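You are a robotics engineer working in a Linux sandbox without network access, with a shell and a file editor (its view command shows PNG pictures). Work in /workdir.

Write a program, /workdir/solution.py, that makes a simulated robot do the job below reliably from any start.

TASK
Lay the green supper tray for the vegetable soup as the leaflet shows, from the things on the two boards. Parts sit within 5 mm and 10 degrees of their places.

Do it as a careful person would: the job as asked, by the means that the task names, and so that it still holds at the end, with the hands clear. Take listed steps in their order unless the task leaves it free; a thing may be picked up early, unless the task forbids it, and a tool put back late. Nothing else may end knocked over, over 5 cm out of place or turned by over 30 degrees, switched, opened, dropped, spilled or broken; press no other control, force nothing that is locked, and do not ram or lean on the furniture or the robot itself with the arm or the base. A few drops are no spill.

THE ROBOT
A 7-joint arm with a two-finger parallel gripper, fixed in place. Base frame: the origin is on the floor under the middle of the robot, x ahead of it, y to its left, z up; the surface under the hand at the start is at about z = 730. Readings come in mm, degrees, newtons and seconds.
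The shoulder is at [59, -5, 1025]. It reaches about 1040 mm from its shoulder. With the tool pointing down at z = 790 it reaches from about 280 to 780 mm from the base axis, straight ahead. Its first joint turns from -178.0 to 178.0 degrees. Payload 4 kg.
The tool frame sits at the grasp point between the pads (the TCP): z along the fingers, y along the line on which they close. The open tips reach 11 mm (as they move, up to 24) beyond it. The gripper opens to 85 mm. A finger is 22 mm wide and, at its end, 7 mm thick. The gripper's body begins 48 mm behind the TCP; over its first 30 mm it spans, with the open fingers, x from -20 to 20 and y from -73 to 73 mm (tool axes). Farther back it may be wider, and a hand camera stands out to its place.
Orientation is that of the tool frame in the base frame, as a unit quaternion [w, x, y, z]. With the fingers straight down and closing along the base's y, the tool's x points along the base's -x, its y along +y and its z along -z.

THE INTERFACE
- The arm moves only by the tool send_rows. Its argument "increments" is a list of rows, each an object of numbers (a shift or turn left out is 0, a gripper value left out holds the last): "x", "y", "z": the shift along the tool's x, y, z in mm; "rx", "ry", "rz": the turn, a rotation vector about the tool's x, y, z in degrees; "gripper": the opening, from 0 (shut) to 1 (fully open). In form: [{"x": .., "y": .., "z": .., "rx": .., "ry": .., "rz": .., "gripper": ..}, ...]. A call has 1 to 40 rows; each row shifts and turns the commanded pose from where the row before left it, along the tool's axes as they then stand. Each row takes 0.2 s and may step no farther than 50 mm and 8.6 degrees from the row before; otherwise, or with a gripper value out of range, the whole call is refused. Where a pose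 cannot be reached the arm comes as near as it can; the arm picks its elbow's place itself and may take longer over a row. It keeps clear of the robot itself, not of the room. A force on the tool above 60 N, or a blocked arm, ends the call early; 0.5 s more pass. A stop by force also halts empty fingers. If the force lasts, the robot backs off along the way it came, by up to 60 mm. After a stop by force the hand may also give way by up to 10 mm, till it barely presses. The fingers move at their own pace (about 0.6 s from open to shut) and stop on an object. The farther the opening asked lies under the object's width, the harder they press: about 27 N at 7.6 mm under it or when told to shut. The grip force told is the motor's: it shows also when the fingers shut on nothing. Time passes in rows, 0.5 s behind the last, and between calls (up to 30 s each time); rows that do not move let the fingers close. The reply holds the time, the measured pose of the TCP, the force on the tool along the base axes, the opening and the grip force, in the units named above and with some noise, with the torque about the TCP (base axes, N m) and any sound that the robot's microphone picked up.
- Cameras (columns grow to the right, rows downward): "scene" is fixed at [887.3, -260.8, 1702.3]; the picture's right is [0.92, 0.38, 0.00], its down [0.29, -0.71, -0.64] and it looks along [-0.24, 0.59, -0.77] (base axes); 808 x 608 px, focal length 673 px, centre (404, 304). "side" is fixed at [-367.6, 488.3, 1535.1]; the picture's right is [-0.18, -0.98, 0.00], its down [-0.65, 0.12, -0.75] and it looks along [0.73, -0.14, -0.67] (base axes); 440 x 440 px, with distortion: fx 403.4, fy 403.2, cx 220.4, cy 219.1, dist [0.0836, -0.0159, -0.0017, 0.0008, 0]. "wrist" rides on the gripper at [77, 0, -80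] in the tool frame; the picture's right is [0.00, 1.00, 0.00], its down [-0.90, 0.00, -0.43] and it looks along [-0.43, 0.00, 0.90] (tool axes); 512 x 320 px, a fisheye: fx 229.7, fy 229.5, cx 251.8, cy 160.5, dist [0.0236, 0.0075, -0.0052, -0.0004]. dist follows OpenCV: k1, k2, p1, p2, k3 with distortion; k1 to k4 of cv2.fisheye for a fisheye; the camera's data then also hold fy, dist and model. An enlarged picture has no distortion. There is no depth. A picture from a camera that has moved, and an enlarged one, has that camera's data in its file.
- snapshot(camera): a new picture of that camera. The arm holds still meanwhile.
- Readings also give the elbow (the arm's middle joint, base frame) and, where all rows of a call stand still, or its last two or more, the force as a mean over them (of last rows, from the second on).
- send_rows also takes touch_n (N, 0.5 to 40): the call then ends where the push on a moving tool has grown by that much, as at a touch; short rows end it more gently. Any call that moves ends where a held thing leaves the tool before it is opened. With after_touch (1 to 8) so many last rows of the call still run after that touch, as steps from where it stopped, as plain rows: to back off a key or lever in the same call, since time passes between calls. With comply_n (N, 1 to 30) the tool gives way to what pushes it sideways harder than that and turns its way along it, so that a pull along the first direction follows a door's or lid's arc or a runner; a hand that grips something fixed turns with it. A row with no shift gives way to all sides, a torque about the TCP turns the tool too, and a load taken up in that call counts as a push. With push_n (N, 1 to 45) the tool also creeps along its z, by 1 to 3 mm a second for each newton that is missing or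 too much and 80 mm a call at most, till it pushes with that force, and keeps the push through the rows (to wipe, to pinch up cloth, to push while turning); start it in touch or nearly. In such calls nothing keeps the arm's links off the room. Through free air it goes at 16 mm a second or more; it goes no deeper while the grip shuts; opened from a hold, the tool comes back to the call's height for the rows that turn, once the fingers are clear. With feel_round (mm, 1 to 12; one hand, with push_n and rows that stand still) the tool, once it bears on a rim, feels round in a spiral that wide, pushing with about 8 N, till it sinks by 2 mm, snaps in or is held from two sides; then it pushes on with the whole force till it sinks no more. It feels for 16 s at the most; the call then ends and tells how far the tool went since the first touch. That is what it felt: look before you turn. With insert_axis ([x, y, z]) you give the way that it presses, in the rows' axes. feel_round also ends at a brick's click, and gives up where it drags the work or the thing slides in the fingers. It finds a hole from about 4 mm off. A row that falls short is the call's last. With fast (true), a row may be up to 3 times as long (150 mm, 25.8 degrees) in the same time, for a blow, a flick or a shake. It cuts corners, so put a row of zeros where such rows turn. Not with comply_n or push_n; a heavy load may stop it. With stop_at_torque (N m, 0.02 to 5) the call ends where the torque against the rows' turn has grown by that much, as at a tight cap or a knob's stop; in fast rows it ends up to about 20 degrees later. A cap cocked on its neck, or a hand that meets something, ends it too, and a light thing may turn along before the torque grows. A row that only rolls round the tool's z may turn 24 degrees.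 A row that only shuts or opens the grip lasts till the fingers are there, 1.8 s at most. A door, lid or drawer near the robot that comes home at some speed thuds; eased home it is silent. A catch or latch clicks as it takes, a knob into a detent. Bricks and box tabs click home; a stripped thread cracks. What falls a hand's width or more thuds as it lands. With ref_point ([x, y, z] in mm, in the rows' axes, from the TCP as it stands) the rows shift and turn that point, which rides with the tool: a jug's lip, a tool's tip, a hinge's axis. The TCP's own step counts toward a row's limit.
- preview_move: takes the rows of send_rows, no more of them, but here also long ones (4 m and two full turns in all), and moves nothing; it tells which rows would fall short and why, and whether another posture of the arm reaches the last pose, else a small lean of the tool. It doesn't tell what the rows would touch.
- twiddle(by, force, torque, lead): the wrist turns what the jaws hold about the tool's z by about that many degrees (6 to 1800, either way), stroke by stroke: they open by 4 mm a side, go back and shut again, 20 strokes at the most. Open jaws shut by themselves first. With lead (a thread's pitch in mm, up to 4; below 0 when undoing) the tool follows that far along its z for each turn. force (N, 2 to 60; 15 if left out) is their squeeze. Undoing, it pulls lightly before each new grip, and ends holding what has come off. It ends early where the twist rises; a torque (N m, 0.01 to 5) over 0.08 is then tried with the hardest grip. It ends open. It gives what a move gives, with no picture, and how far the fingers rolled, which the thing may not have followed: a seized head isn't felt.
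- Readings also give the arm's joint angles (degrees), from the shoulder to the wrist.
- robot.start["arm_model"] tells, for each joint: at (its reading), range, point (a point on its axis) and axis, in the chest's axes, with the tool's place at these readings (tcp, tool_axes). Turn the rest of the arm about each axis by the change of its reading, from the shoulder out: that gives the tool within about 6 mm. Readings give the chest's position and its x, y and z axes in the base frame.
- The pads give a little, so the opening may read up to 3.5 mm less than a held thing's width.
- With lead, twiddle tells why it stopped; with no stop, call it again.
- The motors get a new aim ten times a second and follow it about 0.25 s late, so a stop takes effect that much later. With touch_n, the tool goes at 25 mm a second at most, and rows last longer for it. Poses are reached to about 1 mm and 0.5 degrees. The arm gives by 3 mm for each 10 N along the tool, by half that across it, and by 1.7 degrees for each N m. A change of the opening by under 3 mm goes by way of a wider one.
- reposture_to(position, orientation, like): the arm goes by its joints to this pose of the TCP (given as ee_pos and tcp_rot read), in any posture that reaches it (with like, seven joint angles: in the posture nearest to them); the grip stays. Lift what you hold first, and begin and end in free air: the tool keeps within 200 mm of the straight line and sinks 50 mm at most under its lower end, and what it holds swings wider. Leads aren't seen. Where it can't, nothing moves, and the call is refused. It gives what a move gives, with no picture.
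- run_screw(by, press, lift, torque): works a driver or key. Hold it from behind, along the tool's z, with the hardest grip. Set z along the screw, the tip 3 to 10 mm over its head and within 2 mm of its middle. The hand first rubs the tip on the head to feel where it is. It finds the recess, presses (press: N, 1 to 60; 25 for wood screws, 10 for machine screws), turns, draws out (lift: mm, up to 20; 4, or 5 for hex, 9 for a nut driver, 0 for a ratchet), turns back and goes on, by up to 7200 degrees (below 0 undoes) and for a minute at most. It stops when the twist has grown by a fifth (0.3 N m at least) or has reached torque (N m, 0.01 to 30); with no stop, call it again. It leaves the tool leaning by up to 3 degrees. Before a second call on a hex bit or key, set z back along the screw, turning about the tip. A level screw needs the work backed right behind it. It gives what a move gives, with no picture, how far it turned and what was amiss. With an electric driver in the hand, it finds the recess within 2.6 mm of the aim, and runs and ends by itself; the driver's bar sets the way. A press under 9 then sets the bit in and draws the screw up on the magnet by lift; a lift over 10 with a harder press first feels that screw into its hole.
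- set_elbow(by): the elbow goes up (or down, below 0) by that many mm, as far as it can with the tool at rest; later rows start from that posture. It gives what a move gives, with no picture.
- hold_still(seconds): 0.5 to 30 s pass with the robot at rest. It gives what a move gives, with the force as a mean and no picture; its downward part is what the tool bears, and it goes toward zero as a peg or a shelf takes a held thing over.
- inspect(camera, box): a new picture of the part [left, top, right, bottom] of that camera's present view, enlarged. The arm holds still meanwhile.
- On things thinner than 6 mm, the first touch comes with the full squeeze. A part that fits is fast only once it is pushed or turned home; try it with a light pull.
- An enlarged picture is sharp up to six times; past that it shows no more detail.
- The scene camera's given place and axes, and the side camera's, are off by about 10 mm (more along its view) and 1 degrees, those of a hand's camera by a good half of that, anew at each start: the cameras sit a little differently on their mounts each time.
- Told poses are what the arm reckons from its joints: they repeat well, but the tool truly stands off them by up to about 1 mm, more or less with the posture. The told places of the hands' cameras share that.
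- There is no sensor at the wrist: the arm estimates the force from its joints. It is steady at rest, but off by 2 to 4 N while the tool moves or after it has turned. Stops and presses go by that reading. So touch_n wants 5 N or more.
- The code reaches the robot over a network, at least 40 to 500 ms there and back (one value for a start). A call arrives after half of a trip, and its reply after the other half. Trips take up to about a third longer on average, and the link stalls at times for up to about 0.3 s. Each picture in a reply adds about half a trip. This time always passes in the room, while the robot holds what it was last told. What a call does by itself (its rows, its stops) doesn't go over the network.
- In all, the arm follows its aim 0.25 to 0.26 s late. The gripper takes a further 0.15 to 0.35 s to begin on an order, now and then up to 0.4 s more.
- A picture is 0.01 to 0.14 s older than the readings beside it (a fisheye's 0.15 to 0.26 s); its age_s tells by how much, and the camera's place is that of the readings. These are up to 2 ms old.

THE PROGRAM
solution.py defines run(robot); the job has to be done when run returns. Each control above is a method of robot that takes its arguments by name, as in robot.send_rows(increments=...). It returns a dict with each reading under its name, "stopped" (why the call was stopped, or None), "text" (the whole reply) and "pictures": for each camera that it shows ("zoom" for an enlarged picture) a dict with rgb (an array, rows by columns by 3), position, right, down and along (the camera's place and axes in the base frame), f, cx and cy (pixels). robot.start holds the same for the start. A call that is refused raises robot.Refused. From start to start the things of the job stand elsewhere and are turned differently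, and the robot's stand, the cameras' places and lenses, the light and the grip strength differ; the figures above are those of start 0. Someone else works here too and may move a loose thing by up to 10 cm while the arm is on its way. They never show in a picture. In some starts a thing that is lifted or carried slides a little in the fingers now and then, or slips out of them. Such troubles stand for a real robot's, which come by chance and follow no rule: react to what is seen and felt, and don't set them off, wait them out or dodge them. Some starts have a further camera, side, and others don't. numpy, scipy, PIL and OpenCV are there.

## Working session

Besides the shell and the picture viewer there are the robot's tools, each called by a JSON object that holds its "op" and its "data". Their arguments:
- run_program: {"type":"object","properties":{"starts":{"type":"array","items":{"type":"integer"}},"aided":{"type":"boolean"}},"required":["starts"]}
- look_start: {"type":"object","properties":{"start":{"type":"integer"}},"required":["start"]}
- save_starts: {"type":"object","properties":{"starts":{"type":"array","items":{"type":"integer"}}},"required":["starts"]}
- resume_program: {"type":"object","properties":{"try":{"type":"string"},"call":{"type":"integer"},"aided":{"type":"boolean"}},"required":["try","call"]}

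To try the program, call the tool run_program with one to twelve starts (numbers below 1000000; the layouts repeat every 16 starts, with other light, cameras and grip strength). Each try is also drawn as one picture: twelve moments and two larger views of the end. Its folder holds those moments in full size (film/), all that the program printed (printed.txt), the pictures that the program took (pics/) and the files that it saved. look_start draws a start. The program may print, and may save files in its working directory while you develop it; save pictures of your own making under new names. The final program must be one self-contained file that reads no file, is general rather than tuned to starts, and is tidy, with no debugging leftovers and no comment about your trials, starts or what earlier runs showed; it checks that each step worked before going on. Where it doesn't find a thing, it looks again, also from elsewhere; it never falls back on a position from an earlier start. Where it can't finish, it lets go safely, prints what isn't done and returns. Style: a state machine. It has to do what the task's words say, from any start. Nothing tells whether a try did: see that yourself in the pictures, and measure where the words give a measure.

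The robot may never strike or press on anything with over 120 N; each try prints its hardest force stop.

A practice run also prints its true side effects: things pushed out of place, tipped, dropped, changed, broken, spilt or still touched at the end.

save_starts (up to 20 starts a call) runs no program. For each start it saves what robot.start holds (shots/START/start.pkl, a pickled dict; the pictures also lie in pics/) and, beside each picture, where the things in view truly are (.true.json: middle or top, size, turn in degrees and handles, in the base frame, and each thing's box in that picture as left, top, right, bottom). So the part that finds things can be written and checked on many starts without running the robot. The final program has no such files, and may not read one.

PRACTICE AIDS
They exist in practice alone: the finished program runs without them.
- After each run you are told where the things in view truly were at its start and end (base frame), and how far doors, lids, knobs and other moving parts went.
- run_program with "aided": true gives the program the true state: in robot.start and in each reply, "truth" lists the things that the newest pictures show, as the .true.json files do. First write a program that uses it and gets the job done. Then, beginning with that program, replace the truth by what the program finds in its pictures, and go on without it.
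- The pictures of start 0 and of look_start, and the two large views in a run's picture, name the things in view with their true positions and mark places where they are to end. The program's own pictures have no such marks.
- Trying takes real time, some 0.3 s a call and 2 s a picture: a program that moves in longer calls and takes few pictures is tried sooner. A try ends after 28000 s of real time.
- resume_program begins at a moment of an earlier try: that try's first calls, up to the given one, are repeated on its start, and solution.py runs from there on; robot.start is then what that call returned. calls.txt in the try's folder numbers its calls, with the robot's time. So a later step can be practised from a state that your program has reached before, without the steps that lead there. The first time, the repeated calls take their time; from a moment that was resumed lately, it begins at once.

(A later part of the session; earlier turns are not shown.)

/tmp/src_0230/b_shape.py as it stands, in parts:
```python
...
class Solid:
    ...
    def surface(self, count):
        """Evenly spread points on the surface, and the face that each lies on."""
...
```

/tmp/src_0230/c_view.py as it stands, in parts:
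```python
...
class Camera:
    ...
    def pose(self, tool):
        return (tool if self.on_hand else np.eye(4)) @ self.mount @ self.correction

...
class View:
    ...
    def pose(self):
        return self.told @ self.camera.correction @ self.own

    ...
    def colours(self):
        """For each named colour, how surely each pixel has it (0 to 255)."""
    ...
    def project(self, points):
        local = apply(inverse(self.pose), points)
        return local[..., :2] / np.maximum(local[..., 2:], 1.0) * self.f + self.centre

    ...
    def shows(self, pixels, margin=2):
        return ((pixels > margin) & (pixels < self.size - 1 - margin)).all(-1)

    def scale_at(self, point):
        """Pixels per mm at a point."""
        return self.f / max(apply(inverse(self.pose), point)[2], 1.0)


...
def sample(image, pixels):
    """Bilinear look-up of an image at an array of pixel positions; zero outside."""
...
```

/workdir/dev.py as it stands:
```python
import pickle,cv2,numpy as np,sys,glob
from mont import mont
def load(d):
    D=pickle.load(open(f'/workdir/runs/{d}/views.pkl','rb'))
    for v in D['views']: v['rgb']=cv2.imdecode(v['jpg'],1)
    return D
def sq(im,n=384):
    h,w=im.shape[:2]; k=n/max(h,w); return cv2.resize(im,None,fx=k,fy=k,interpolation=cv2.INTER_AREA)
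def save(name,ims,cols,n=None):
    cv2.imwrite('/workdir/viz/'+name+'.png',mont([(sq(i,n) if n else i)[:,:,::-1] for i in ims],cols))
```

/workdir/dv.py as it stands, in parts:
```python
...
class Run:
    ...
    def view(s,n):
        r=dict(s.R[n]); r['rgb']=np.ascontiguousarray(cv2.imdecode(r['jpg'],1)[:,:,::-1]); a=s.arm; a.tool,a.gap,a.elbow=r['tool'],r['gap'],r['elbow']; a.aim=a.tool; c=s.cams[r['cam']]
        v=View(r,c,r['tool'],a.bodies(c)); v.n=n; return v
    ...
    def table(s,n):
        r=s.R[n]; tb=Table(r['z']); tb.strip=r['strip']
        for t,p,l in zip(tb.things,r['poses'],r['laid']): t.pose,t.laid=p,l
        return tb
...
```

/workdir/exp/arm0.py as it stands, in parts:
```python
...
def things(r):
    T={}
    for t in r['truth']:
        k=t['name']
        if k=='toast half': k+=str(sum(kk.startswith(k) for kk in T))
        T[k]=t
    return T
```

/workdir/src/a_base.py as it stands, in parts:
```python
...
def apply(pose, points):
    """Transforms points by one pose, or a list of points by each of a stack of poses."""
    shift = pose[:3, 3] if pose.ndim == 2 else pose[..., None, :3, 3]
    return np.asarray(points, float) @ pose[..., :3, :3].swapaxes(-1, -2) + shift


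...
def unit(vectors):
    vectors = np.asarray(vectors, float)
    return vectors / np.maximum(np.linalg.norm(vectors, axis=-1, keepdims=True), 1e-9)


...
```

```bash
cd /workdir && sed -n '478,530p;975,1112p' runs/015_start38/log.txt | grep -v '    pic' | cut -c1-190
```

```text
    f 2 t233.2 z 41 err [0.1 1.  0.3] [0.2 0.  0.2] F [0.4, 1.8, 3.1] gap 4.4 j [-42 -44   8  24]   
  => grasp LIFT cpu 0.0  
LIFT saucer t233.2
    f 4 t234.5 z 66 err [-0.8 -0.5 -0.5] [-0.3 -0.  -0. ] F [0.9, 1.9, -1.3] gap 3.2 j [-40 -44  12  21]   
      fit saucer 0.8 1 sup 0.68 fill 0.82 seen 0.8 moved [-0.8 -0.6 -2.4] [-1.4 -1.3  0.3]
      fit saucer 6.0 1 sup 0.69 fill 0.84 seen 0.9 moved [-1.9  2.  -4.8] [-1.5 -0.5  0.2]
  => lift CARRY cpu 0.1 hold change [-1.   1.9  1.5] [-1.8  0.3 -0.5] support  TRUE err [-2.   0.7  0.4] yaw 0.0 tilt 13
CARRY saucer t234.5
    f 21 t239.5 z 72 err [-0.2 -0.1 -1. ] [ 0.   0.2 -0.2] F [0.6, 2.4, -0.3] gap 3.2 j [-34 -20  66  40]   
  => carry ALIGN cpu 0.1  
ALIGN saucer t241.2
      fit saucer 0.8 1 sup 0.43 fill 0.63 seen 0.8 moved [-0.7  0.3 -3.4] [-1.9 -1.6  0.1]
      fit saucer 6.0 1 sup 0.49 fill 0.64 seen 0.9 moved [-4.5  2.9 -5.6] [-1.9 -1.1  0.9]
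      fit tray 1.5 1 sup 0.00 fill 0.00 seen 0.0 moved [0. 0. 0.] [ 0. -0. -0.]
    f 1 t242.1 z 74 err [0.2 0.  0.6] [-0.1  0.1  0.2] F [1.5, 0.9, 0.5] gap 3.2 j [ -8 -42  77  57]   
    f 6 t243.9 z 45 err [ 0.4  0.2 -0.1] [-0.1  0.1  0.2] F [-0.3, 0.9, -0.9] gap 3.2 j [ -8 -42  75  59] {'touch_n': 8}  
  => align ALIGN cpu 0.2 hold change [-0.4  2.6  2.3] [-2.4  0.1 -0.1] support TRUE err [-0.8  2.9  0.6] yaw -0.2 tilt 0 TRUE err [-1.1  1.1  0. ] yaw -0.0 tilt 1
ALIGN saucer t243.9
      fit saucer 0.8 1 sup 0.29 fill 0.55 seen 0.9 moved [ 0.8  1.1 -1.8] [-0.7 -0.7 -0.4]
      fit saucer 6.0 1 sup 0.47 fill 0.62 seen 0.9 moved [-4.4  2.7 -5.9] [-2.  -1.   1.1]
      fit saucer 6.0 1 sup 0.47 fill 0.62 seen 0.9 moved [-1.1 -2.2 -2.3] [-2.  -0.9  0.9]
      fit saucer 6.0 1 sup 0.48 fill 0.63 seen 0.9 moved [11.9 20.1 -8.5] [  5.5 -11.6 -20.9]
      fit saucer 6.0 1 sup 0.34 fill 0.53 seen 0.9 moved [-11.   -7.7  -0.6] [-5.5  7.3 14.6]
      fit tray 1.5 1 sup 0.00 fill 0.00 seen 0.0 moved [0. 0. 0.] [ 0. -0. -0.]
    f 1 t245.0 z 48 err [-0.3  0.1  0.3] [-0.1 -0.2 -0.1] F [-0.3, 0.2, -1.5] gap 3.2 j [ -8 -42  74  59]   
  => align LOWER cpu 0.3 hold change [-1.9  2.6  7.2] [-2.2 -0.3  0.4] support TRUE err [-0.8  2.9  0.6] yaw -0.2 tilt 0 TRUE err [-4.7  3.8 -1.9] yaw 0.0 tilt 1
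LOWER saucer t245.0
    f 7 t247.2 z 31 err [0.9 0.1 3. ] [ 0.4 -0.3 -0.2] F [0.2, 1.7, 0.4] gap 3.2 j [ -8 -42  74  60] {'touch_n': 6} stopped in row 7: the force on the tool changed by as much as was aske 
  => lower RELEASE cpu 0.0  
RELEASE saucer t247.2
    f 2 t248.6 z 31 err [-1.1  0.  -0.2] [-0.4  0.6  0. ] F [0.2, 0.9, -0.7] gap 10.0 j [ -9 -42  73  61]   
    f 4 t249.9 z 47 err [-0.9 -0.3  0.1] [-0.3  0.5  0. ] F [-0.3, 0.7, -0.7] gap 10.0 j [ -8 -40  77  59]   
  => release VERIFY cpu 0.0  
VERIFY saucer t249.9
    f 14 t253.3 z 236 err [-1.4  0.8  0.7] [-0.1 -0.1 -0.1] F [1.3, -1.2, -1.0] gap 84.8 j [-4 -7 56 52]   
      fit tray 3.0 3 sup 0.54 fill 0.85 seen 1.8 moved [ 0.1 -0.7 -1. ] [-0.  0.  0.]
      fit tray 1.5 3 sup 0.52 fill 0.79 seen 2.0 moved [ 0.2 -0.2 -0.7] [-0.3  0.   0. ]
      fit saucer 3.0 3 sup 0.69 fill 0.82 seen 3.0 moved [ 3.3 -3.   3.7] [ 0.8 -0.2  0.2]
      fit saucer 3.0 3 sup 0.69 fill 0.81 seen 3.0 moved [ 0.1 -0.1  0.2] [ 0.  -0.   0.2]
      fit saucer 1.5 3 sup 0.69 fill 0.82 seen 3.0 moved [-0.2  0.1  0.5] [ 0.5  0.1 -0.1]
      fit cruet block 1.5 3 sup 0.67 fill 0.73 seen 1.6 moved [-0.3  0.3  0.2] [ 0.1 -0.3 -0.1]
      fit salt pot 1.5 3 sup 0.74 fill 0.86 seen 2.5 moved [-0.5 -0.1  0.1] [-0.1 -0.1  0.1]
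      fit pepper pot 1.5 3 sup 0.56 fill 0.51 seen 2.4 moved [-0.4  0.2 -0. ] [-0.  -0.   0.1]
      fit olive oil cruet 1.5 3 sup 0.56 fill 0.71 seen 2.9 moved [-0.6 -0.  -0. ] [ 0.  -0.1  0.1]
      fit almond oil cruet 1.5 3 sup 0.61 fill 0.77 seen 3.0 moved [-0.6  0.3 -0. ] [ 0.  -0.1  0.1]
  => verify CHOOSE cpu 0.6 offset [4.7 0.9] [4.6 0.4 0.4] TRUE err [-0.7  0.1 -0.6] yaw -0.0 tilt 0
CHOOSE saucer t253.3
      fit toast 0.8 3 sup 0.46 fill 0.59 seen 2.6 moved [-0.7 -0.1 -0.4] [0.4 0.2 0.3]
      fit toast 6.0 3 sup 0.47 fill 0.59 seen 2.6 moved [-1.2  0.2 -1.1] [0.8 0.5 0.5]
  => lift CARRY cpu 0.2 hold change [-0.5  0.6  0.3] [ 0.2 -0.5 -0.3] support  TRUE err [0.2 0.3 1.2] yaw 0.7 tilt 0
CARRY toast t428.8
    f 17 t433.2 z 172 err [-0.   0.1  0.7] [-0.2 -0.2 -0.1] F [-0.3, -0.1, 1.2] gap 10.9 j [ 41 -11  51 -59]   
  => carry ALIGN cpu 0.0  
ALIGN toast t433.2
      fit toast 0.8 3 sup 0.45 fill 0.54 seen 2.7 moved [-0.4 -0.2 -0.2] [0.1 0.  0.3]
      fit toast 6.0 3 sup 0.45 fill 0.54 seen 2.7 moved [-0.5 -0.3 -0.3] [0.3 0.1 0.5]
      fit toast rack 1.5 3 sup 0.57 fill 0.71 seen 1.2 moved [ 1.2 -0.7  0. ] [ 0.1  0.  -0.4]
      fit toast rack 3.0 3 sup 0.58 fill 0.71 seen 1.2 moved [ 1.3 -0.8  0.3] [ 0.3  0.2 -0.4]
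      fit toast rack 1.5 3 sup 0.57 fill 0.71 seen 1.2 moved [ 0.  -0.1  0. ] [ 0.1  0.  -0. ]
    f 1 t434.6 z 172 err [-0.1 -0.7  0. ] [ 0.1 -0.2  0.1] F [0.5, 0.7, -0.4] gap 10.9 j [ 41 -12  51 -59]   
    f 10 t437.2 z 125 err [ 0.4 -0.9 -0.7] [ 0.1 -0.2  0.1] F [-1.0, -0.1, 0.4] gap 10.9 j [ 38 -14  44 -59] {'touch_n': 8}  
  => align ALIGN cpu 0.5 hold change [-0.2  0.4  0.2] [ 0.2 -0.1 -0.3] support TRUE err [-0.7  0.7  0.9] yaw 0.2 tilt 0 TRUE err [0.  0.3 0.8] yaw 0.7 tilt 1
ALIGN toast t437.2
      fit toast 0.8 3 sup 0.46 fill 0.58 seen 2.7 moved [-0.5  0.  -0.4] [0.1 0.3 0.3]
      fit toast 6.0 3 sup 0.48 fill 0.59 seen 2.7 moved [-0.8  0.1 -0.8] [0.5 0.5 0.5]
      fit toast rack 1.5 3 sup 0.49 fill 0.56 seen 0.9 moved [-0.1 -0.2 -0. ] [0. 0. 0.]
      fit toast rack 3.0 3 sup 0.49 fill 0.56 seen 0.9 moved [-0.1 -0.1  0. ] [0.5 0.  0. ]
      fit toast rack 1.5 3 sup 0.48 fill 0.56 seen 0.9 moved [-0.  -0.2 -0. ] [ 0.  0. -0.]
    f 1 t438.6 z 127 err [ 0.6 -0.4  0.4] [-0.3  0.4 -0. ] F [0.4, -1.0, 0.4] gap 10.9 j [ 39 -14  44 -59]   
    f 1 t439.4 z 126 err [ 0.3 -0.1  0. ] [ 0.3 -0.1  0. ] F [0.3, -0.5, 0.0] gap 10.9 j [ 39 -14  44 -59]   
  => align LOWER cpu 0.5 hold change [-0.5  0.4  0.2] [-0.  -0.3 -0.3] support TRUE err [-0.9  0.5  0.8] yaw 0.2 tilt 0 TRUE err [-0.6  0.2  0.7] yaw 0.1 tilt 0
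LOWER toast t439.4
    f 15 t442.9 z 88 err [-0.7  0.8  5.9] [ 0.3 -0.1  0. ] F [0.0, 0.4, 1.9] gap 10.9 j [ 36 -16  39 -58] {'touch_n': 6} stopped in row 15: the force on the tool changed by as much as was as
  => lower RELEASE cpu 0.0  
RELEASE toast t442.9
    f 2 t444.1 z 88 err [0. 0. 0.] [-0.1  0.   0.1] F [-0.7, 0.5, 1.4] gap 15.1 j [ 36 -16  39 -58]   
    f 4 t445.4 z 123 err [ 0.5 -0.7  0.5] [-0.1  0.  -0. ] F [-0.5, 0.5, 0.2] gap 15.1 j [ 39 -14  43 -60]   
  => release VERIFY cpu 0.0  
VERIFY toast t445.4
    f 7 t448.1 z 234 err [ 1.5  0.  -1.3] [-0.2 -0.   0.1] F [-1.2, 0.5, 0.3] gap 85.2 j [ 32  -6  58 -48]   
      fit tray 3.0 3 sup 0.53 fill 0.83 seen 1.3 moved [ 1.3 -0.9  0.1] [-0.1 -0.1 -0.2]
      fit tray 1.5 3 sup 0.52 fill 0.82 seen 1.3 moved [-0.   0.1 -0.4] [-0.4 -0.2  0. ]
      fit toast rack 3.0 3 sup 0.47 fill 0.65 seen 0.7 moved [-0.7  2.7 -4.7] [-2.4  2.1  0.4]
      fit toast rack 3.0 3 sup 0.55 fill 0.61 seen 0.8 moved [-0.2 -0.1 -1. ] [-0.5  0.8 -0.1]
      fit toast rack 1.5 3 sup 0.45 fill 0.63 seen 0.8 moved [ 0.5 -0.6 -0.1] [-0.  0. -0.]
      fit toast 3.0 3 sup 0.41 fill 0.50 seen 2.2 moved [-1.3 -1.6  4.8] [ 3.6 -3.1 -0.8]
      fit toast 3.0 3 sup 0.41 fill 0.49 seen 2.3 moved [0.1 0.1 0.4] [ 0.2 -0.1 -0. ]
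      fit toast 1.5 3 sup 0.36 fill 0.48 seen 2.2 moved [-1.5 -0.4  0.7] [ 0.1 -0.1  0. ]
      search toast sup 0.29 fill 0.46 seen 1.8 [100.  -10.4  35.4] tilt 84
      fit cruet block 1.5 3 sup 0.60 fill 0.71 seen 1.5 moved [0.  0.2 0.1] [ 0.1 -0.3 -0.3]
      fit salt pot 1.5 3 sup 0.79 fill 0.86 seen 2.5 moved [0.2 0.  0.1] [-0.  -0.   0.1]
      fit pepper pot 1.5 3 sup 0.57 fill 0.52 seen 2.5 moved [ 0.5 -0.   0. ] [ 0.  -0.1  0. ]
      fit olive oil cruet 1.5 3 sup 0.55 fill 0.74 seen 3.0 moved [ 0.2  0.1 -0.1] [0.2 0.  0.3]
      fit almond oil cruet 1.5 3 sup 0.63 fill 0.81 seen 3.0 moved [-0.2 -0.1 -0.1] [0.1 0.1 0.2]
      fit saucer 1.5 3 sup 0.65 fill 0.72 seen 0.9 moved [ 0.6 -0.3  0.2] [0.2 0.1 0. ]
      fit bowl 1.5 3 sup 0.48 fill 0.89 seen 3.0 moved [ 0.7 -0.3  0.2] [ 0.2  0.1 -0. ]
      fit toast 1.5 3 sup 0.31 fill 0.54 seen 2.1 moved [-2.4 -4.   0.3] [ 0.1 -0.1 -0.2]
      fit toast 3.0 3 sup 0.45 fill 0.54 seen 2.2 moved [-1.  -2.7  6.9] [ 3.1 -2.5 -0.2]
      fit toast 3.0 3 sup 0.47 fill 0.55 seen 2.2 moved [-0.9 -1.4  0.2] [-2.7  2.6  0. ]
      fit toast 1.5 3 sup 0.33 fill 0.37 seen 2.6 moved [-2.1 -4.4  0.8] [ 0.4 -0.3  0.3]
      fit toast 3.0 3 sup 0.40 fill 0.40 seen 2.7 moved [-1.5 -2.3  3.3] [ 3.1 -3.   0.4]
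      fit toast 3.0 3 sup 0.40 fill 0.40 seen 2.7 moved [0.  0.  0.2] [-0. -0. -0.]
      fit toast 1.5 3 sup 0.39 fill 0.38 seen 2.7 moved [-0.7 -0.4  0.6] [ 0.2 -0.2  0.1]
      search toast sup 0.23 fill 0.31 seen 1.2 [102.8  -9.3  35.7] tilt 96
  => verify CHOOSE cpu 1.8 offset [5.4 5.3] [-1.2  0.7  5. ] TRUE err [-0.6  1.6  0.5] yaw -0.3 tilt 0
CHOOSE toast t448.1
  => choose INSPECT cpu 0.0  
INSPECT toast t448.1
    f 8 t453.4 z 226 err [ 0.4 -0.3 -0.5] [ 0.  -0.1 -0.1] F [-0.6, 0.8, 0.6] gap 85.2 j [ 44 -15  68 -75]   
      fit toast 3.0 3 sup 0.53 fill 0.60 seen 2.5 moved [ 0.1 -0.6  1.3] [0.2 0.2 0.1]
      fit toast 1.5 3 sup 0.43 fill 0.59 seen 2.3 moved [-1.3  0.4  0.6] [ 0.1  0.  -0.1]
      fit tray 1.5 3 sup 0.50 fill 0.87 seen 1.2 moved [ 0.3 -0.4  0. ] [-0.1  0.1  0. ]
      fit cruet block 1.5 3 sup 0.63 fill 0.73 seen 1.6 moved [-0.3  0.2  0.1] [ 0.2 -0.1 -0.1]
      fit salt pot 1.5 3 sup 0.73 fill 0.81 seen 2.4 moved [-0.   0.1  0.2] [ 0.1  0.  -0.2]
      fit pepper pot 1.5 3 sup 0.57 fill 0.51 seen 2.4 moved [ 0.1 -0.2  0. ] [ 0.  -0.1 -0.1]
      fit olive oil cruet 1.5 3 sup 0.53 fill 0.78 seen 1.7 moved [0.1 0.3 0. ] [-0.1 -0.2 -0.2]
      fit almond oil cruet 1.5 3 sup 0.62 fill 0.81 seen 3.0 moved [-0.  -0.2 -0. ] [0.2 0.1 0.1]
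      fit saucer 1.5 3 sup 0.65 fill 0.68 seen 0.9 moved [ 0.6 -0.4  0.2] [ 0.1 -0.  -0.1]
      fit bowl 1.5 3 sup 0.51 fill 0.90 seen 2.9 moved [ 0.5 -0.3  0.1] [0.2 0.2 0.1]
      fit toast rack 1.5 3 sup 0.52 fill 0.54 seen 1.0 moved [-0.6 -1.6  0.3] [-0.   0.  -0.1]
      fit toast 1.5 3 sup 0.40 fill 0.55 seen 2.1 moved [ 0.  -0.2  0.1] [ 0.1 -0.1  0. ]
      fit toast 1.5 3 sup 0.41 fill 0.47 seen 2.7 moved [0.1 0.2 0.4] [-0.   0.1  0. ]
  => inspect APPROACH cpu 1.5 cost 4.3 lean 14 strain 0.0 at [101.5 -27.5  10.7] tilt 1 grip [-18.    0.   53.3] TRUE err [-0.4  0.9  1.8] yaw -0.2 tilt 0
APPROACH toast t454.9
    f 4 t459.1 z 166 err [ 0.5 -0.8 -0. ] [-0.2  0.2 -0.1] F [-1.6, 0.3, 0.5] gap 20.4 j [ 21   4  48 -76]   
    f 2 t460.1 z 124 err [ 0.3  0.2 -0.6] [-0.2  0.  -0. ] F [0.2, 0.7, 1.6] gap 20.4 j [ 20   3  42 -76]   
      fit toast 4.0 1 sup 0.70 fill 0.65 seen 1.0 moved [ 0.6 -0.  -0.2] [-0.2 -0.   0. ]
      fit toast 3.0 4 sup 0.57 fill 0.61 seen 3.5 moved [ 0.2  0.  -0.4] [-0.2  0.  -0. ]
      fit toast 1.5 4 sup 0.51 fill 0.61 seen 3.3 moved [-1.6  0.5  0.8] [ 0.1 -0.  -0. ]
  => approach GRASP cpu 0.2  TRUE err [-1.6  2.  -3.8] yaw -0.3 tilt 0
GRASP toast t460.1
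    f 1 t461.2 z 118 err [ 0.2  0.1 -0.7] [ 0.1 -0.1  0. ] F [-0.5, 1.2, 1.4] gap 20.4 j [ 21   3  42 -77]   
    f 8 t463.4 z 85 err [-0.2  0.5  1.1] [ 0.2 -0.1  0. ] F [-0.9, -0.1, 2.9] gap 20.4 j [ 20   2  37 -77] {'touch_n': 8}  
    f 2 t464.7 z 85 err [-0.2 -0.2  0.9] [0.2 0.  0. ] F [-1.1, 1.1, 2.0] gap 10.9 j [ 20   2  37 -77]   
  => grasp LIFT cpu 0.0  
LIFT toast t464.7
    f 7 t466.7 z 134 err [-0.1 -0.2 -0.5] [ 0.2  0.  -0.1] F [-0.2, -1.2, -1.3] gap 10.9 j [ 21   3  44 -76]   
      fit toast 0.8 3 sup 0.55 fill 0.58 seen 2.7 moved [ 0.3 -0.6  1. ] [-0.2 -0.3  0.2]
      fit toast 6.0 3 sup 0.56 fill 0.60 seen 2.7 moved [ 1.2 -1.6  2.9] [-0.  -0.   0.3]
  => lift CARRY cpu 0.3 hold change [ 0.8  0.2 -0.8] [ 0.1  0.3 -0.2] support  TRUE err [-1.3  1.5 -1.8] yaw 0.0 tilt 0
CARRY toast t466.7
    f 18 t471.5 z 128 err [-0.7 -0.4 -0.7] [-0.  -0.1 -0. ] F [-0.2, 1.0, 0.2] gap 10.9 j [ 16  -2  58 -48]   
  => carry ALIGN cpu 0.0  
ALIGN toast t471.5
      fit toast 0.8 3 sup 0.47 fill 0.60 seen 2.8 moved [ 0.4 -0.6  0.8] [ 0.1 -0.3  0.3]
      fit toast 6.0 3 sup 0.48 fill 0.61 seen 2.7 moved [ 1.1 -1.5  2.6] [0.5 0.  0.6]
    f 1 t472.7 z 124 err [-0.3 -0.8  0.1] [-0.2  0.  -0.1] F [-0.2, -0.9, 1.2] gap 10.9 j [ 17  -2  58 -48]   
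    f 1 t473.5 z 124 err [ 0.2  0.8 -0.1] [-0.2  0.  -0.1] F [0.1, -1.5, 0.5] gap 10.9 j [ 17  -2  58 -48]   
    f 1 t474.2 z 124 err [-0.3 -0.2 -0.3] [-0.2  0.  -0.1] F [-0.2, -1.1, 0.1] gap 10.9 j [ 17  -2  58 -48]   
  => align LOWER cpu 0.3 hold change [ 0.9  0.2 -0.6] [ 0.3  0.1 -0.3] support TRUE err [-0.7  2.  -4.3] yaw 0.3 tilt 0 TRUE err [-0.9  2.3 -2.1] yaw 0.2 tilt 0
LOWER toast t474.2
    f 15 t477.8 z 84 err [-0.4 -0.1  3.5] [-0.1  0.1 -0.2] F [-1.4, 0.2, 4.0] gap 10.9 j [ 17  -3  53 -49] {'touch_n': 6}  
  => lower RELEASE cpu 0.0  
RELEASE toast t477.8
    f 2 t479.1 z 80 err [-0.4  0.7 -0.9] [-0.1  0.1 -0.2] F [-0.2, 0.0, -1.1] gap 15.1 j [ 17  -3  53 -49]   
    f 4 t480.4 z 115 err [-0.8  0.  -0.3] [-0.1  0.1 -0.1] F [0.9, 0.1, -1.1] gap 15.1 j [ 17  -2  56 -49]   
  => release VERIFY cpu 0.0  
VERIFY toast t480.4
    f 6 t482.2 z 263 err [-0.9 -0.1 -0.4] [0.3 0.1 0.1] F [0.6, 0.7, -2.2] gap 84.8 j [ 11  -3  78 -30]   
      fit toast 3.0 3 sup 0.48 fill 0.68 seen 2.7 moved [ 0.1 -1.2  2.1] [-0.3  0.4 -0.5]
      fit toast 1.5 3 sup 0.48 fill 0.68 seen 2.8 moved [ 0.3  0.2 -0. ] [-0.3  0.2  0.1]
  => verify CHOOSE cpu 0.2 offset [1.7 0.5] [ 1.1 -1.3  0.4] TRUE err [-1.2  1.1  1.1] yaw -0.3 tilt 0
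CHOOSE toast t482.2
```

```bash
cd /workdir && cat off.py | head -60; cat hold_eval.py; cat > col2.py <<'E'
from dv import *
import sys
rows=[];ims=[]
for d in ['014_start0','014_start7','015_start33','015_start34','015_start35','015_start37','015_start38','015_start40']:
    r=Run(d); acc=[]
    for n,rec in enumerate(r.R):
        if rec['state']=='inspect' and rec['part']==5 and n<80:
            v=r.view(n); tb=r.table(n+3 if n+3<len(r.R) else n); t=tb.things[5]
            pts,faces=t.solid.surface(400); pts=apply(t.pose,pts); nor=t.solid.normals[faces]@t.pose[:3,:3].T
            ok=((unit(v.eye-pts)*nor).sum(1)>0.3)&v.shows(v.project(pts)); px=v.project(pts[ok])
            if ok.sum()<20: continue
            sh={k:sample(c,px).mean()/255 for k,c in v.colours.items()}
            print(d,n,rec['cam'],{k:round(float(x),2) for k,x in sh.items() if x>.03})
            c=v.project(t.centre).astype(int); h=int(45*v.scale_at(t.centre)); ims.append(cv2.resize(v.rgb[max(c[1]-h,0):c[1]+h,max(c[0]-h,0):c[0]+h],(160,160)))
save('t',ims,10,160)
E
python col2.py
```

```text
# offline access to survey datasets
from dev import *
import os,time,types,tr as TR
for f in sorted(glob.glob('/workdir/src/[a-i]_*.py')):
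    if '0.py' not in f: exec(compile(open(f).read(),f,'exec'))
class FakeRobot:
    def __init__(s,start): s.start=start
def survey(s,recal=False):
    d=os.path.basename(glob.glob(f'/workdir/runs/0[01]?_start{s}')[0]); D=load(d); arm=Arm(FakeRobot(D['start']))
    cams={n:Camera(n,p,arm.tool) for n,p in D['start']['pictures'].items()}; V=[]
    for v in D['views']:
        arm.tool,arm.gap,arm.elbow=v['tool'],v['gap'],v['elbow']; c=cams[v['cam']]; V.append(View(v,c,v['tool'],arm.bodies(c)))
    T=TR.truth(s%16); f=f'/workdir/runs/{d}/cal.pkl'
    if recal or not os.path.exists(f):
        t=time.time(); z,sc=calibrate(V,np.array(T['green supper tray']['centre']),730.)
        print(s,len(V),'z',round(z,2),'scatter',round(sc,2),'wrist',np.round(np.r_[cams['wrist'].correction[:3,3],rotation_of(cams['wrist'].correction)],1),round(time.time()-t,1),flush=True)
        pickle.dump(dict(z=z,cams={k:c.correction for k,c in cams.items()},own=[v.own for v in V]),open(f,'wb'))
    C=pickle.load(open(f,'rb'))
    for k in cams: cams[k].correction=C['cams'][k]
    for v,o in zip(V,C['own']): v.own=o
    for c in cams.values(): c.white=cloth_white([v.rgb for v in V if v.camera is c])
    return V,T,C['z'],arm
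def draw(v,solid,pose,bodies=(),im=None,col=(0,255,255),n=400):
    im=v.rgb.copy() if im is None else im
    for p in v.project(contour(solid,pose,v,list(bodies),n)[0]): cv2.circle(im,(int(round(p[0]*4)),int(round(p[1]*4))),3,col,-1,cv2.LINE_AA,2)
    return im
def crop(v,im,c,r,n=300):
    p=v.project(c); k=v.scale_at(c)*r; M=np.array([[n/2/k,0,n/2-p[0]*n/2/k],[0,n/2/k,n/2-p[1]*n/2/k]]); return cv2.warpAffine(im,M,(n,n))
if __name__=='__main__':
    for s in range(16,32): survey(s,True)
from dv import *
NAMES = {'tray': 'green supper tray', 'saucer': 'yellow saucer', 'bowl': 'yellow bowl', 'spoon': 'yellow spoon', 'toast': 'toast half'}
def groups(r,states):
    n=0
    while n<len(r.R):
        m=n+1
        while m<len(r.R) and r.R[m]['cam']!='wrist' and r.R[m]['state']==r.R[n]['state']: m+=1
        if r.R[n]['state'] in states: yield list(range(n,m))
        n=m
def true_c(r,ns,t,c):
    L=[u for n in ns for u in (r.R[n]['truth'] or []) if u['name']==NAMES.get(t.name,t.name) and 'centre' in u]
    return np.array(min(L,key=lambda u:np.linalg.norm(u['centre']-c))['centre']) if L else None
WID={'cruet block':54,'salt pot':31,'pepper pot':31,'olive oil cruet':36,'almond oil cruet':36,'saucer':4,'bowl':4,'toast rack':53,'toast':11,'spoon':14}
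def cases(runs):
    for d in runs:
        r=Run(d); nominal=None; old=d<'014'
        for ns in groups(r,('lift','align','approach')):
            R=r.R[ns[0]]
            if R['state']=='approach': nominal=None; continue
            if nominal is None: nominal=R['held']
            tb=r.table(ns[0]); p=tb.things[R['part']]
            if old and p.name=='saucer': continue
            tool=R['tool']; tc=true_c(r,ns,p,apply(tool@nominal,p.solid.centre))
            if tc is not None: yield d,ns,R['state'],r.views(*ns),tb,p,tool,nominal,tc
if __name__=='__main__':
    spreads=eval(sys.argv[1]); out=collections.defaultdict(list)
    for d,ns,st,V,tb,p,tool,nom,tc in cases(sys.argv[2:]):
        pads=tool@frame((0,0,tip_reach(WID[p.name])-8)); row=[np.r_[(apply(tool@nom,p.solid.centre)-tc)@tool[:3,:3],0,0]]
        for sp in spreads:
            s=tb.fit(p,tool@nom,V,sp,pads); h=p.nearest_turn(inverse(tool)@s.pose,nom)
            row.append(np.r_[(apply(s.pose,p.solid.centre)-tc)@tool[:3,:3],difference(h,nom)[1],s.merit])
        out[p.name].append(row)
    np.set_printoptions(precision=2)
    for k,v in out.items():
        v=np.array(v); print(k[:8].ljust(8),len(v),' | '.join(' '.join(f'{m:4.1f}~{s:.1f}' for m,s in zip(v[:,i,:3].mean(0),v[:,i,:3].std(0)))+(f' a{v[:,i,3].mean():.1f} m{v[:,i,4].mean():.2f}/{v[:,i,4].min():.2f}' if i else '') for i in range(v.shape[1])))
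014_start0 48 wrist {'cloth': 0.05, 'pink': 0.05, 'white': 0.06, 'black': 0.55, 'walnut': 0.21, 'blue': 0.03}
014_start0 49 scene {'cloth': 0.22, 'pink': 0.07, 'white': 0.1, 'black': 0.49, 'walnut': 0.07}
014_start0 50 side {'cloth': 0.06, 'pink': 0.03, 'white': 0.06, 'black': 0.24, 'wood': 0.25, 'walnut': 0.13, 'toast': 0.18}
014_start7 50 wrist {'cloth': 0.14, 'pink': 0.09, 'white': 0.09, 'black': 0.6, 'blue': 0.04}
014_start7 51 scene {'cloth': 0.08, 'pink': 0.05, 'white': 0.07, 'black': 0.52, 'toast': 0.07, 'oil': 0.04, 'purple': 0.05}
014_start7 52 side {'cloth': 0.14, 'pink': 0.09, 'white': 0.08, 'black': 0.58}
015_start33 48 wrist {'cloth': 0.08, 'pink': 0.09, 'white': 0.09, 'black': 0.47, 'wood': 0.07, 'walnut': 0.12}
015_start33 49 scene {'cloth': 0.06, 'pink': 0.03, 'white': 0.06, 'black': 0.36, 'walnut': 0.09, 'tray': 0.31, 'blue': 0.03}
015_start33 50 side {'black': 0.23, 'wood': 0.44, 'walnut': 0.1, 'toast': 0.11}
015_start34 49 wrist {'pink': 0.04, 'white': 0.09, 'black': 0.61, 'walnut': 0.11, 'blue': 0.05}
015_start34 50 scene {'cloth': 0.35, 'pink': 0.09, 'white': 0.1, 'black': 0.38, 'walnut': 0.03}
015_start34 51 side {'cloth': 0.14, 'pink': 0.15, 'white': 0.2, 'black': 0.43}
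015_start35 49 wrist {'white': 0.05, 'black': 0.5, 'wood': 0.05, 'walnut': 0.27, 'blue': 0.03}
015_start35 50 scene {'black': 0.41, 'walnut': 0.4, 'blue': 0.05}
015_start35 51 side {'black': 0.24, 'wood': 0.07, 'walnut': 0.59}
015_start35 53 wrist {'wood': 0.82, 'walnut': 0.05, 'yellow': 0.04}
015_start35 54 scene {'wood': 0.82, 'walnut': 0.04, 'toast': 0.1}
015_start35 55 side {'wood': 0.77, 'walnut': 0.04, 'toast': 0.15}
015_start35 74 wrist {'white': 0.05, 'black': 0.43, 'wood': 0.12, 'walnut': 0.3}
015_start35 75 scene {'black': 0.35, 'walnut': 0.54}
015_start35 76 side {'black': 0.27, 'wood': 0.06, 'walnut': 0.59}
015_start37 47 wrist {'cloth': 0.04, 'pink': 0.1, 'black': 0.75}
015_start37 48 scene {'cloth': 0.27, 'pink': 0.23, 'white': 0.13, 'black': 0.3}
015_start37 49 side {'cloth': 0.14, 'white': 0.07, 'black': 0.71}
015_start38 50 wrist {'cloth': 0.06, 'pink': 0.06, 'white': 0.1, 'black': 0.52, 'walnut': 0.11, 'blue': 0.07}
015_start38 51 scene {'white': 0.04, 'black': 0.39, 'wood': 0.35, 'walnut': 0.07, 'blue': 0.04}
015_start38 52 side {'black': 0.36, 'wood': 0.4, 'walnut': 0.08}
015_start40 48 wrist {'cloth': 0.11, 'pink': 0.06, 'white': 0.08, 'black': 0.63, 'walnut': 0.04, 'blue': 0.05}
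015_start40 49 scene {'cloth': 0.42, 'pink': 0.15, 'white': 0.14, 'black': 0.17, 'walnut': 0.05}
015_start40 50 side {'cloth': 0.04, 'pink': 0.05, 'black': 0.35, 'wood': 0.3, 'walnut': 0.11, 'toast': 0.07}
```

View /workdir/viz/t.png

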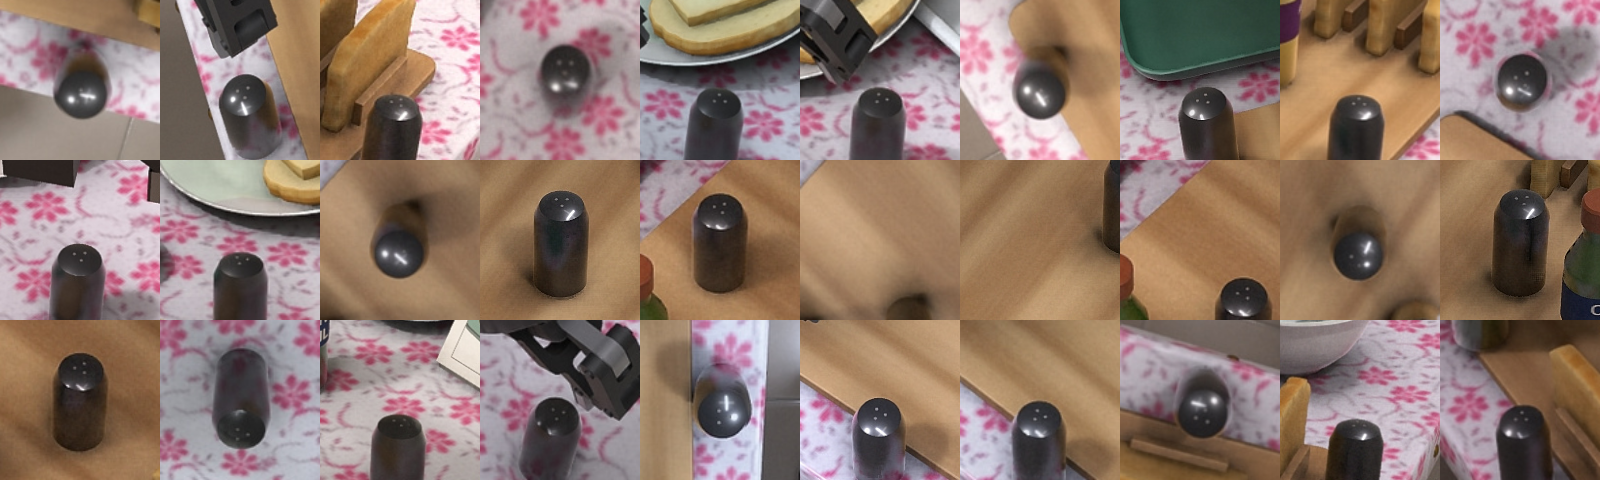

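```bash
cd /workdir && sed -n '948,1125p' runs/015_start40/log.txt | grep -v '    pic\|fit \(toast\|salt\|pepper\|olive\|almond\|bowl\|saucer\|cruet\)' | cut -c1-190 | head -75; echo ......; sed -n '1598,1645p' runs/015_start37/log.txt | grep -v '    pic' | cut -c1-190
```

```text
  => verify CHOOSE cpu 1.1 offset [1.6 0.3] [-1.6 -0.3  0. ] TRUE err [-0.1  0.  -0.5] yaw -0.0 tilt 0
CHOOSE toast t532.3
  => choose INSPECT cpu 0.0  
INSPECT spoon t532.3
    f 23 t540.4 z 214 err [-0.3  0.2 -0.6] [-0.1 -0.2 -0.2] F [3.8, -1.6, -0.7] gap 84.6 j [-19  12  66  38]   
      fit spoon 3.0 3 sup 0.77 fill 0.83 seen 3.0 moved [-0.4  0.   0.5] [ 1.3 -1.4 -0.4]
      fit spoon 1.5 3 sup 0.76 fill 0.84 seen 3.0 moved [-0.3 -0.2  0.2] [ 0.  -0.3  0.3]
  => inspect APPROACH cpu 0.7 cost 8.4 lean 0 strain 0.1 at [-391.9  -80.5    9.2] tilt 0 grip [40.   0.   0.8] TRUE err [-0.7 -0.5  3. ] yaw -0.4 tilt 23
APPROACH spoon t540.4
    f 5 t544.9 z 161 err [ 0.1 -0.2 -0.8] [ 0.1 -0.   0.4] F [3.3, 0.7, 1.7] gap 28.1 j [-20  13  56  40]   
    f 4 t546.6 z 64 err [-0.1 -0.4 -0.9] [-0.1 -0.1 -0.2] F [2.2, 0.0, 0.4] gap 28.1 j [-16  16  42  38]   
      fit spoon 4.0 1 sup 0.63 fill 0.74 seen 1.0 moved [ 0.5 -0.4  0.5] [0.1 0.4 0. ]
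      fit spoon 3.0 4 sup 0.72 fill 0.80 seen 4.0 moved [ 0.2 -0.3  0.5] [ 0.7 -0.6 -0.1]
      fit spoon 1.5 4 sup 0.72 fill 0.81 seen 4.0 moved [-0.2 -0.1  0.3] [ 0.  -0.2  0.1]
  => approach GRASP cpu 0.2  TRUE err [-0.5 -0.6  3.2] yaw -0.4 tilt 23
GRASP spoon t546.6
    f 1 t548.3 z 65 err [-0.1 -0.3 -0.5] [-0.2 -0.1 -0.1] F [2.1, -0.4, 0.5] gap 28.1 j [-16  16  42  38]   
    f 6 t550.3 z 34 err [-0.2 -0.1 -0.8] [-0.1  0.  -0.1] F [0.6, -0.9, 1.8] gap 28.1 j [-15  18  38  37] {'touch_n': 8}  
    f 2 t551.9 z 35 err [-0.  -0.1 -0.3] [-0.1 -0.1  0.4] F [0.7, -0.4, 1.9] gap 15.2 j [-14  18  38  37]   
  => grasp LIFT cpu 0.0  
LIFT spoon t551.9
    f 4 t553.5 z 62 err [0.5 0.7 0.5] [-0.1 -0.1  0.3] F [1.6, 0.6, 1.0] gap 15.2 j [-16  17  42  38]   
      fit spoon 0.8 3 sup 0.65 fill 0.76 seen 2.1 moved [-0.7 -0.4  0.8] [0.4 0.6 0.1]
      fit spoon 6.0 3 sup 0.66 fill 0.75 seen 2.2 moved [-1.  -0.6  1.4] [1.1 1.1 0.3]
  => lift CARRY cpu 0.2 hold change [ 0.3 -0.8 -0.8] [ 0.1  0.7 -0.1] support  TRUE err [ 0.4 -0.2  4.1] yaw 0.3 tilt 23
CARRY spoon t553.5
    f 20 t560.0 z 111 err [-0.2 -1.4 -1. ] [ 0.  -0.  -0.2] F [-0.2, 1.4, 0.1] gap 15.2 j [ 7 -5 40 13]   
  => carry ALIGN cpu 0.0  
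ALIGN spoon t560.0
      fit spoon 0.8 3 sup 0.49 fill 0.64 seen 2.8 moved [-0.6  0.2  1.7] [ 0.5 -0.6  0.1]
      fit spoon 6.0 3 sup 0.50 fill 0.64 seen 2.8 moved [-0.8  0.1  2. ] [ 0.5 -0.6  0.1]
      fit tray 1.5 3 sup 0.47 fill 0.68 seen 1.0 moved [-0.   0.  -0.1] [-0.   0.1 -0. ]
  => align PUT_BACK cpu 0.4 hold change [-0.4 -0.6 -1.7] [-0.1  0.8 -0.1] support TRUE err [0.3 0.2 0.1] yaw 0.2 tilt 0 TRUE err [-1.6 -1.1  4.3] yaw 0.4 tilt 23
PUT_BACK spoon t560.0
    f 20 t566.5 z 63 err [ 0.1  0.4 -1. ] [-0.1 -0.1  0. ] F [-0.1, 0.7, 0.9] gap 15.2 j [-16  17  42  38]   
    f 9 t569.4 z 34 err [0.5 0.  4.9] [-0.1  0.2  0.1] F [0.9, 0.6, 1.2] gap 15.2 j [-15  18  38  37] {'touch_n': 7} stopped in row 9: the force on the tool changed by as much as was aske 
    f 2 t571.0 z 34 err [0.  0.  0.1] [-0.  0. -0.] F [1.0, 0.4, 0.8] gap 28.1 j [-15  18  38  37]   
    f 3 t572.5 z 65 err [0.3 0.7 0.8] [ 0.2 -0.1 -0.1] F [-1.4, 0.7, -1.5] gap 28.1 j [-17  17  42  38]   
  => put_back INSPECT cpu 0.1  
INSPECT spoon t572.5
    f 7 t575.1 z 216 err [-0.3  0.2 -0.3] [0.  0.1 0.2] F [1.8, -0.1, -2.6] gap 85.0 j [-21  12  66  37]   
      fit spoon 3.0 3 sup 0.77 fill 0.83 seen 3.0 moved [-1.5  0.5 -0.2] [ 0.5 -2.  -0.5]
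      fit spoon 1.5 3 sup 0.76 fill 0.83 seen 3.0 moved [-0.3 -0.2  0.2] [ 0.  -0.2  0.3]
  => inspect APPROACH cpu 0.7 cost 8.4 lean 0 strain 0.1 at [-392.4  -81.     9.2] tilt 0 grip [40.   0.   0.8] TRUE err [-1.5 -0.5  3.1] yaw -0.6 tilt 23
APPROACH spoon t575.1
    f 5 t579.4 z 162 err [0.1 0.5 0.3] [ 0.3  0.1 -0. ] F [1.5, -0.3, -0.1] gap 28.1 j [-21  14  57  40]   
    f 4 t581.0 z 65 err [-0.3 -0.6 -0.6] [ 0.4  0.  -0. ] F [1.6, 2.6, 0.0] gap 28.1 j [-17  17  42  38]   
      fit spoon 4.0 1 sup 0.63 fill 0.75 seen 1.0 moved [ 0.7 -0.5  0.4] [ 0.1  0.5 -0. ]
      fit spoon 3.0 4 sup 0.72 fill 0.81 seen 4.0 moved [ 0.3 -0.3  0.3] [ 0.9 -1.  -0.2]
      fit spoon 1.5 4 sup 0.72 fill 0.81 seen 4.0 moved [-0.2 -0.1  0.3] [ 0.  -0.2  0.2]
  => approach GRASP cpu 0.2  TRUE err [-1.1 -0.7  3.1] yaw -0.6 tilt 23
GRASP spoon t581.0
    f 1 t582.7 z 65 err [ 0.4 -0.3  0.1] [ 0.2 -0.  -0.1] F [1.6, 1.5, -1.1] gap 28.1 j [-17  17  42  38]   
    f 7 t585.0 z 35 err [ 0.6 -0.6 -0.4] [-0.  -0.3  0.1] F [-0.3, -1.7, -0.1] gap 27.7 j [-15  18  38  36] {'touch_n': 8}  
    f 2 t586.6 z 35 err [ 0.5 -0.5 -0.2] [-0.1 -0.1  0.1] F [-0.2, -1.1, -0.6] gap 15.2 j [-15  18  38  36]   
  => grasp LIFT cpu 0.0  
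LIFT spoon t586.6
    f 4 t588.2 z 62 err [ 0.3 -0.6  0.5] [ 0.  -0.2  0.1] F [-0.4, -3.0, 0.2] gap 15.2 j [-16  17  42  37]   
      fit spoon 0.8 3 sup 0.64 fill 0.76 seen 2.1 moved [-0.7  0.3  0.8] [ 0.5  0.7 -0.1]
      fit spoon 6.0 3 sup 0.64 fill 0.76 seen 2.1 moved [-1.2  0.5  1.3] [1.3 1.1 0.1]
  => lift CARRY cpu 0.2 hold change [ 0.7 -0.3 -0.8] [0.1 0.8 0.1] support  TRUE err [-0.1 -0.3  4. ] yaw 0.2 tilt 23
CARRY spoon t588.2
    f 20 t594.6 z 113 err [-0.2  0.4  0.4] [ 0.  -0.1 -0.2] F [-2.2, 0.6, -0.7] gap 15.2 j [ 6 -4 40 13]   
  => carry ALIGN cpu 0.0  
ALIGN spoon t594.6
      fit spoon 0.8 3 sup 0.50 fill 0.65 seen 2.8 moved [-0.3 -0.1  0.9] [ 0.5 -0.5 -0.1]
      fit spoon 6.0 3 sup 0.50 fill 0.65 seen 2.8 moved [-0.4 -0.2  1. ] [ 0.6 -0.7 -0.1]
      fit tray 1.5 3 sup 0.47 fill 0.68 seen 1.0 moved [-0.   0.1 -0.1] [-0.   0.1 -0. ]
    f 1 t597.3 z 112 err [-0.8  0.4 -0.6] [-0.2  0.2 -0.3] F [-2.9, 1.2, -1.1] gap 15.2 j [ 6 -4 40 13]   
    f 15 t601.1 z 42 err [ 0.4  0.8 -0.4] [-0.   0.3 -0.3] F [1.9, -0.6, 0.2] gap 15.2 j [ 4 -6 28 14] {'touch_n': 8}  
  => align ALIGN cpu 0.4 hold change [-0.3 -0.2 -0.9] [-0.   0.7  0.1] support TRUE err [0.3 0.2 0.1] yaw 0.2 tilt 0 TRUE err [-0.9 -0.5  4. ] yaw 0.5 tilt 23
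ALIGN spoon t601.1
      fit spoon 0.8 3 sup 0.59 fill 0.64 seen 2.2 moved [-0.4  0.   1.3] [ 0.6 -0.6  0. ]
      fit spoon 6.0 3 sup 0.59 fill 0.64 seen 2.2 moved [-0.5 -0.   1.4] [ 0.6 -0.8  0. ]
      fit tray 1.5 3 sup 0.44 fill 0.61 seen 0.7 moved [ 0.  -0.2  0. ] [-0.1  0.  -0.1]
......
      fit pepper pot 0.8 3 sup 0.46 fill 0.66 seen 2.4 moved [-0.6  0.1  1.3] [ 0.5 -0.3 -0. ]
      fit pepper pot 6.0 3 sup 0.47 fill 0.67 seen 2.4 moved [-0.7  0.4  1.9] [ 0.6 -0.5  0. ]
      fit cruet block 1.5 3 sup 0.69 fill 0.67 seen 2.0 moved [-1.3  0.8  0.3] [0.2 0.1 0.1]
      fit cruet block 3.0 3 sup 0.71 fill 0.67 seen 2.0 moved [-1.2  0.7  1.2] [ 0.3 -0.1  0.1]
      fit cruet block 1.5 3 sup 0.69 fill 0.68 seen 2.0 moved [-0.4  0.2  0.3] [0.2 0.  0.1]
    f 1 t708.7 z 143 err [-0.6  0.2  0.1] [-0.1  0.  -0.1] F [1.4, -1.2, -0.4] gap 30.8 j [-12 -10  50  88]   
    f 10 t712.0 z 94 err [0.2 0.2 0.4] [-0.1  0.  -0.1] F [0.2, -1.3, 0.4] gap 30.8 j [-13 -10  43  89] {'touch_n': 8}  
  => align ALIGN cpu 0.5 hold change [ 0.7 -0.4 -1.2] [-0.4  0.3 -0.1] support TRUE err [-0.9  0.2  2.4] yaw -0.2 tilt 0 TRUE err [-0.9 -0.2  2.2] yaw -0.0 tilt 0
ALIGN pepper pot t712.0
      fit pepper pot 0.8 3 sup 0.46 fill 0.50 seen 2.4 moved [-0.6  0.3  1.2] [ 0.1 -0.1 -0. ]
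      fit pepper pot 6.0 3 sup 0.41 fill 0.52 seen 2.3 moved [-0.4 -0.1  4.2] [-5.9 -3.4  0.1]
      fit cruet block 1.5 3 sup 0.66 fill 0.65 seen 1.7 moved [-0.4  0.9  0.4] [0.1 0.  0. ]
      fit cruet block 3.0 3 sup 0.69 fill 0.65 seen 1.7 moved [0.1 0.6 1.7] [ 0.3 -0.2 -0.1]
      fit cruet block 1.5 3 sup 0.65 fill 0.65 seen 1.8 moved [-0.6  0.3  0.4] [0.2 0.1 0.1]
    f 1 t713.5 z 94 err [ 0.5 -0.7  0.1] [ 0.2 -0.2  0. ] F [0.8, -1.9, 1.0] gap 30.8 j [-13 -10  43  89]   
    f 1 t714.2 z 94 err [-0.8  0.1  0. ] [0.1 0.3 0. ] F [1.8, -0.1, -2.7] gap 30.8 j [-13 -10  42  89]   
    f 1 t715.0 z 94 err [-0.6  0.4  0.1] [0.1 0.3 0. ] F [1.7, -0.1, -2.4] gap 30.8 j [-13 -10  42  89]   
  => align LOWER cpu 0.5 hold change [ 0.9 -0.4 -1. ] [-0.1  0.1 -0. ] support TRUE err [-1.4  1.2  2.4] yaw -0.1 tilt 0 TRUE err [-1.3 -0.9  2.8] yaw -0.0 tilt 0
LOWER pepper pot t715.0
    f 14 t717.1 z 78 err [ 0.1  0.3 23.2] [0.1 0.3 0. ] F [-2.0, -1.1, 1.6] gap 30.8 j [-13 -10  40  90] {'touch_n': 6} stopped in row 8: the force on the tool changed by as much as was aske
    f 2 t718.0 z 94 err [-0.9 -0.1  0.1] [-0.2 -0.4 -0. ] F [-1.1, -0.8, 1.0] gap 30.8 j [-13  -9  42  88]   
  => lower ALIGN cpu 0.0  
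ALIGN pepper pot t718.0
      fit pepper pot 0.8 3 sup 0.46 fill 0.49 seen 2.4 moved [-0.6  0.2  1.2] [ 0.1 -0.1 -0. ]
      fit pepper pot 6.0 3 sup 0.47 fill 0.52 seen 2.4 moved [-0.7  0.5  1.9] [ 0.3 -0.4  0. ]
      fit cruet block 1.5 3 sup 0.69 fill 0.64 seen 1.8 moved [ 0.4 -0.9  0.4] [ 0.  -0.1 -0. ]
      fit cruet block 3.0 3 sup 0.71 fill 0.63 seen 1.8 moved [ 0.6 -1.1  1.2] [ 0.3 -0.3 -0.1]
      fit cruet block 1.5 3 sup 0.68 fill 0.63 seen 1.8 moved [-0.4  0.1  0.6] [0.2 0.  0.1]
    f 1 t719.5 z 95 err [0.2 0.6 0.4] [-0.2 -0.4 -0.1] F [-3.0, -0.7, 0.1] gap 30.8 j [-13  -9  42  88]   
  => align LOWER cpu 0.5 hold change [ 0.7 -0.4 -1.1] [-0.1  0.  -0. ] support TRUE err [-1.   0.3  2.7] yaw -0.2 tilt 0 TRUE err [-1.5 -0.7  2.7] yaw -0.0 tilt 1
LOWER pepper pot t719.5
    f 14 t723.0 z 61 err [0.2 0.6 5.5] [-0.2 -0.4 -0.1] F [1.8, -0.8, 0.8] gap 30.8 j [-13  -9  37  89] {'touch_n': 6} stopped in row 14: the force on the tool changed by as much as was ask 
  => lower RELEASE cpu 0.0  
RELEASE pepper pot t723.0
    f 2 t724.1 z 61 err [0. 0. 0.] [ 0. -0.  0.] F [1.4, -0.3, 1.1] gap 38.9 j [-13  -9  38  89]   
    f 6 t726.0 z 114 err [-0.3  0.1  0. ] [-0.1  0.1 -0. ] F [0.9, 2.0, 0.8] gap 38.9 j [-14  -9  45  89]   
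  => release VERIFY cpu 0.0  
VERIFY pepper pot t726.0
    f 6 t727.8 z 237 err [-0.4 -1.4 -0.3] [-0.1  0.3 -0.1] F [3.0, 0.6, 1.9] gap 85.3 j [-15  -6  61  87]   
```

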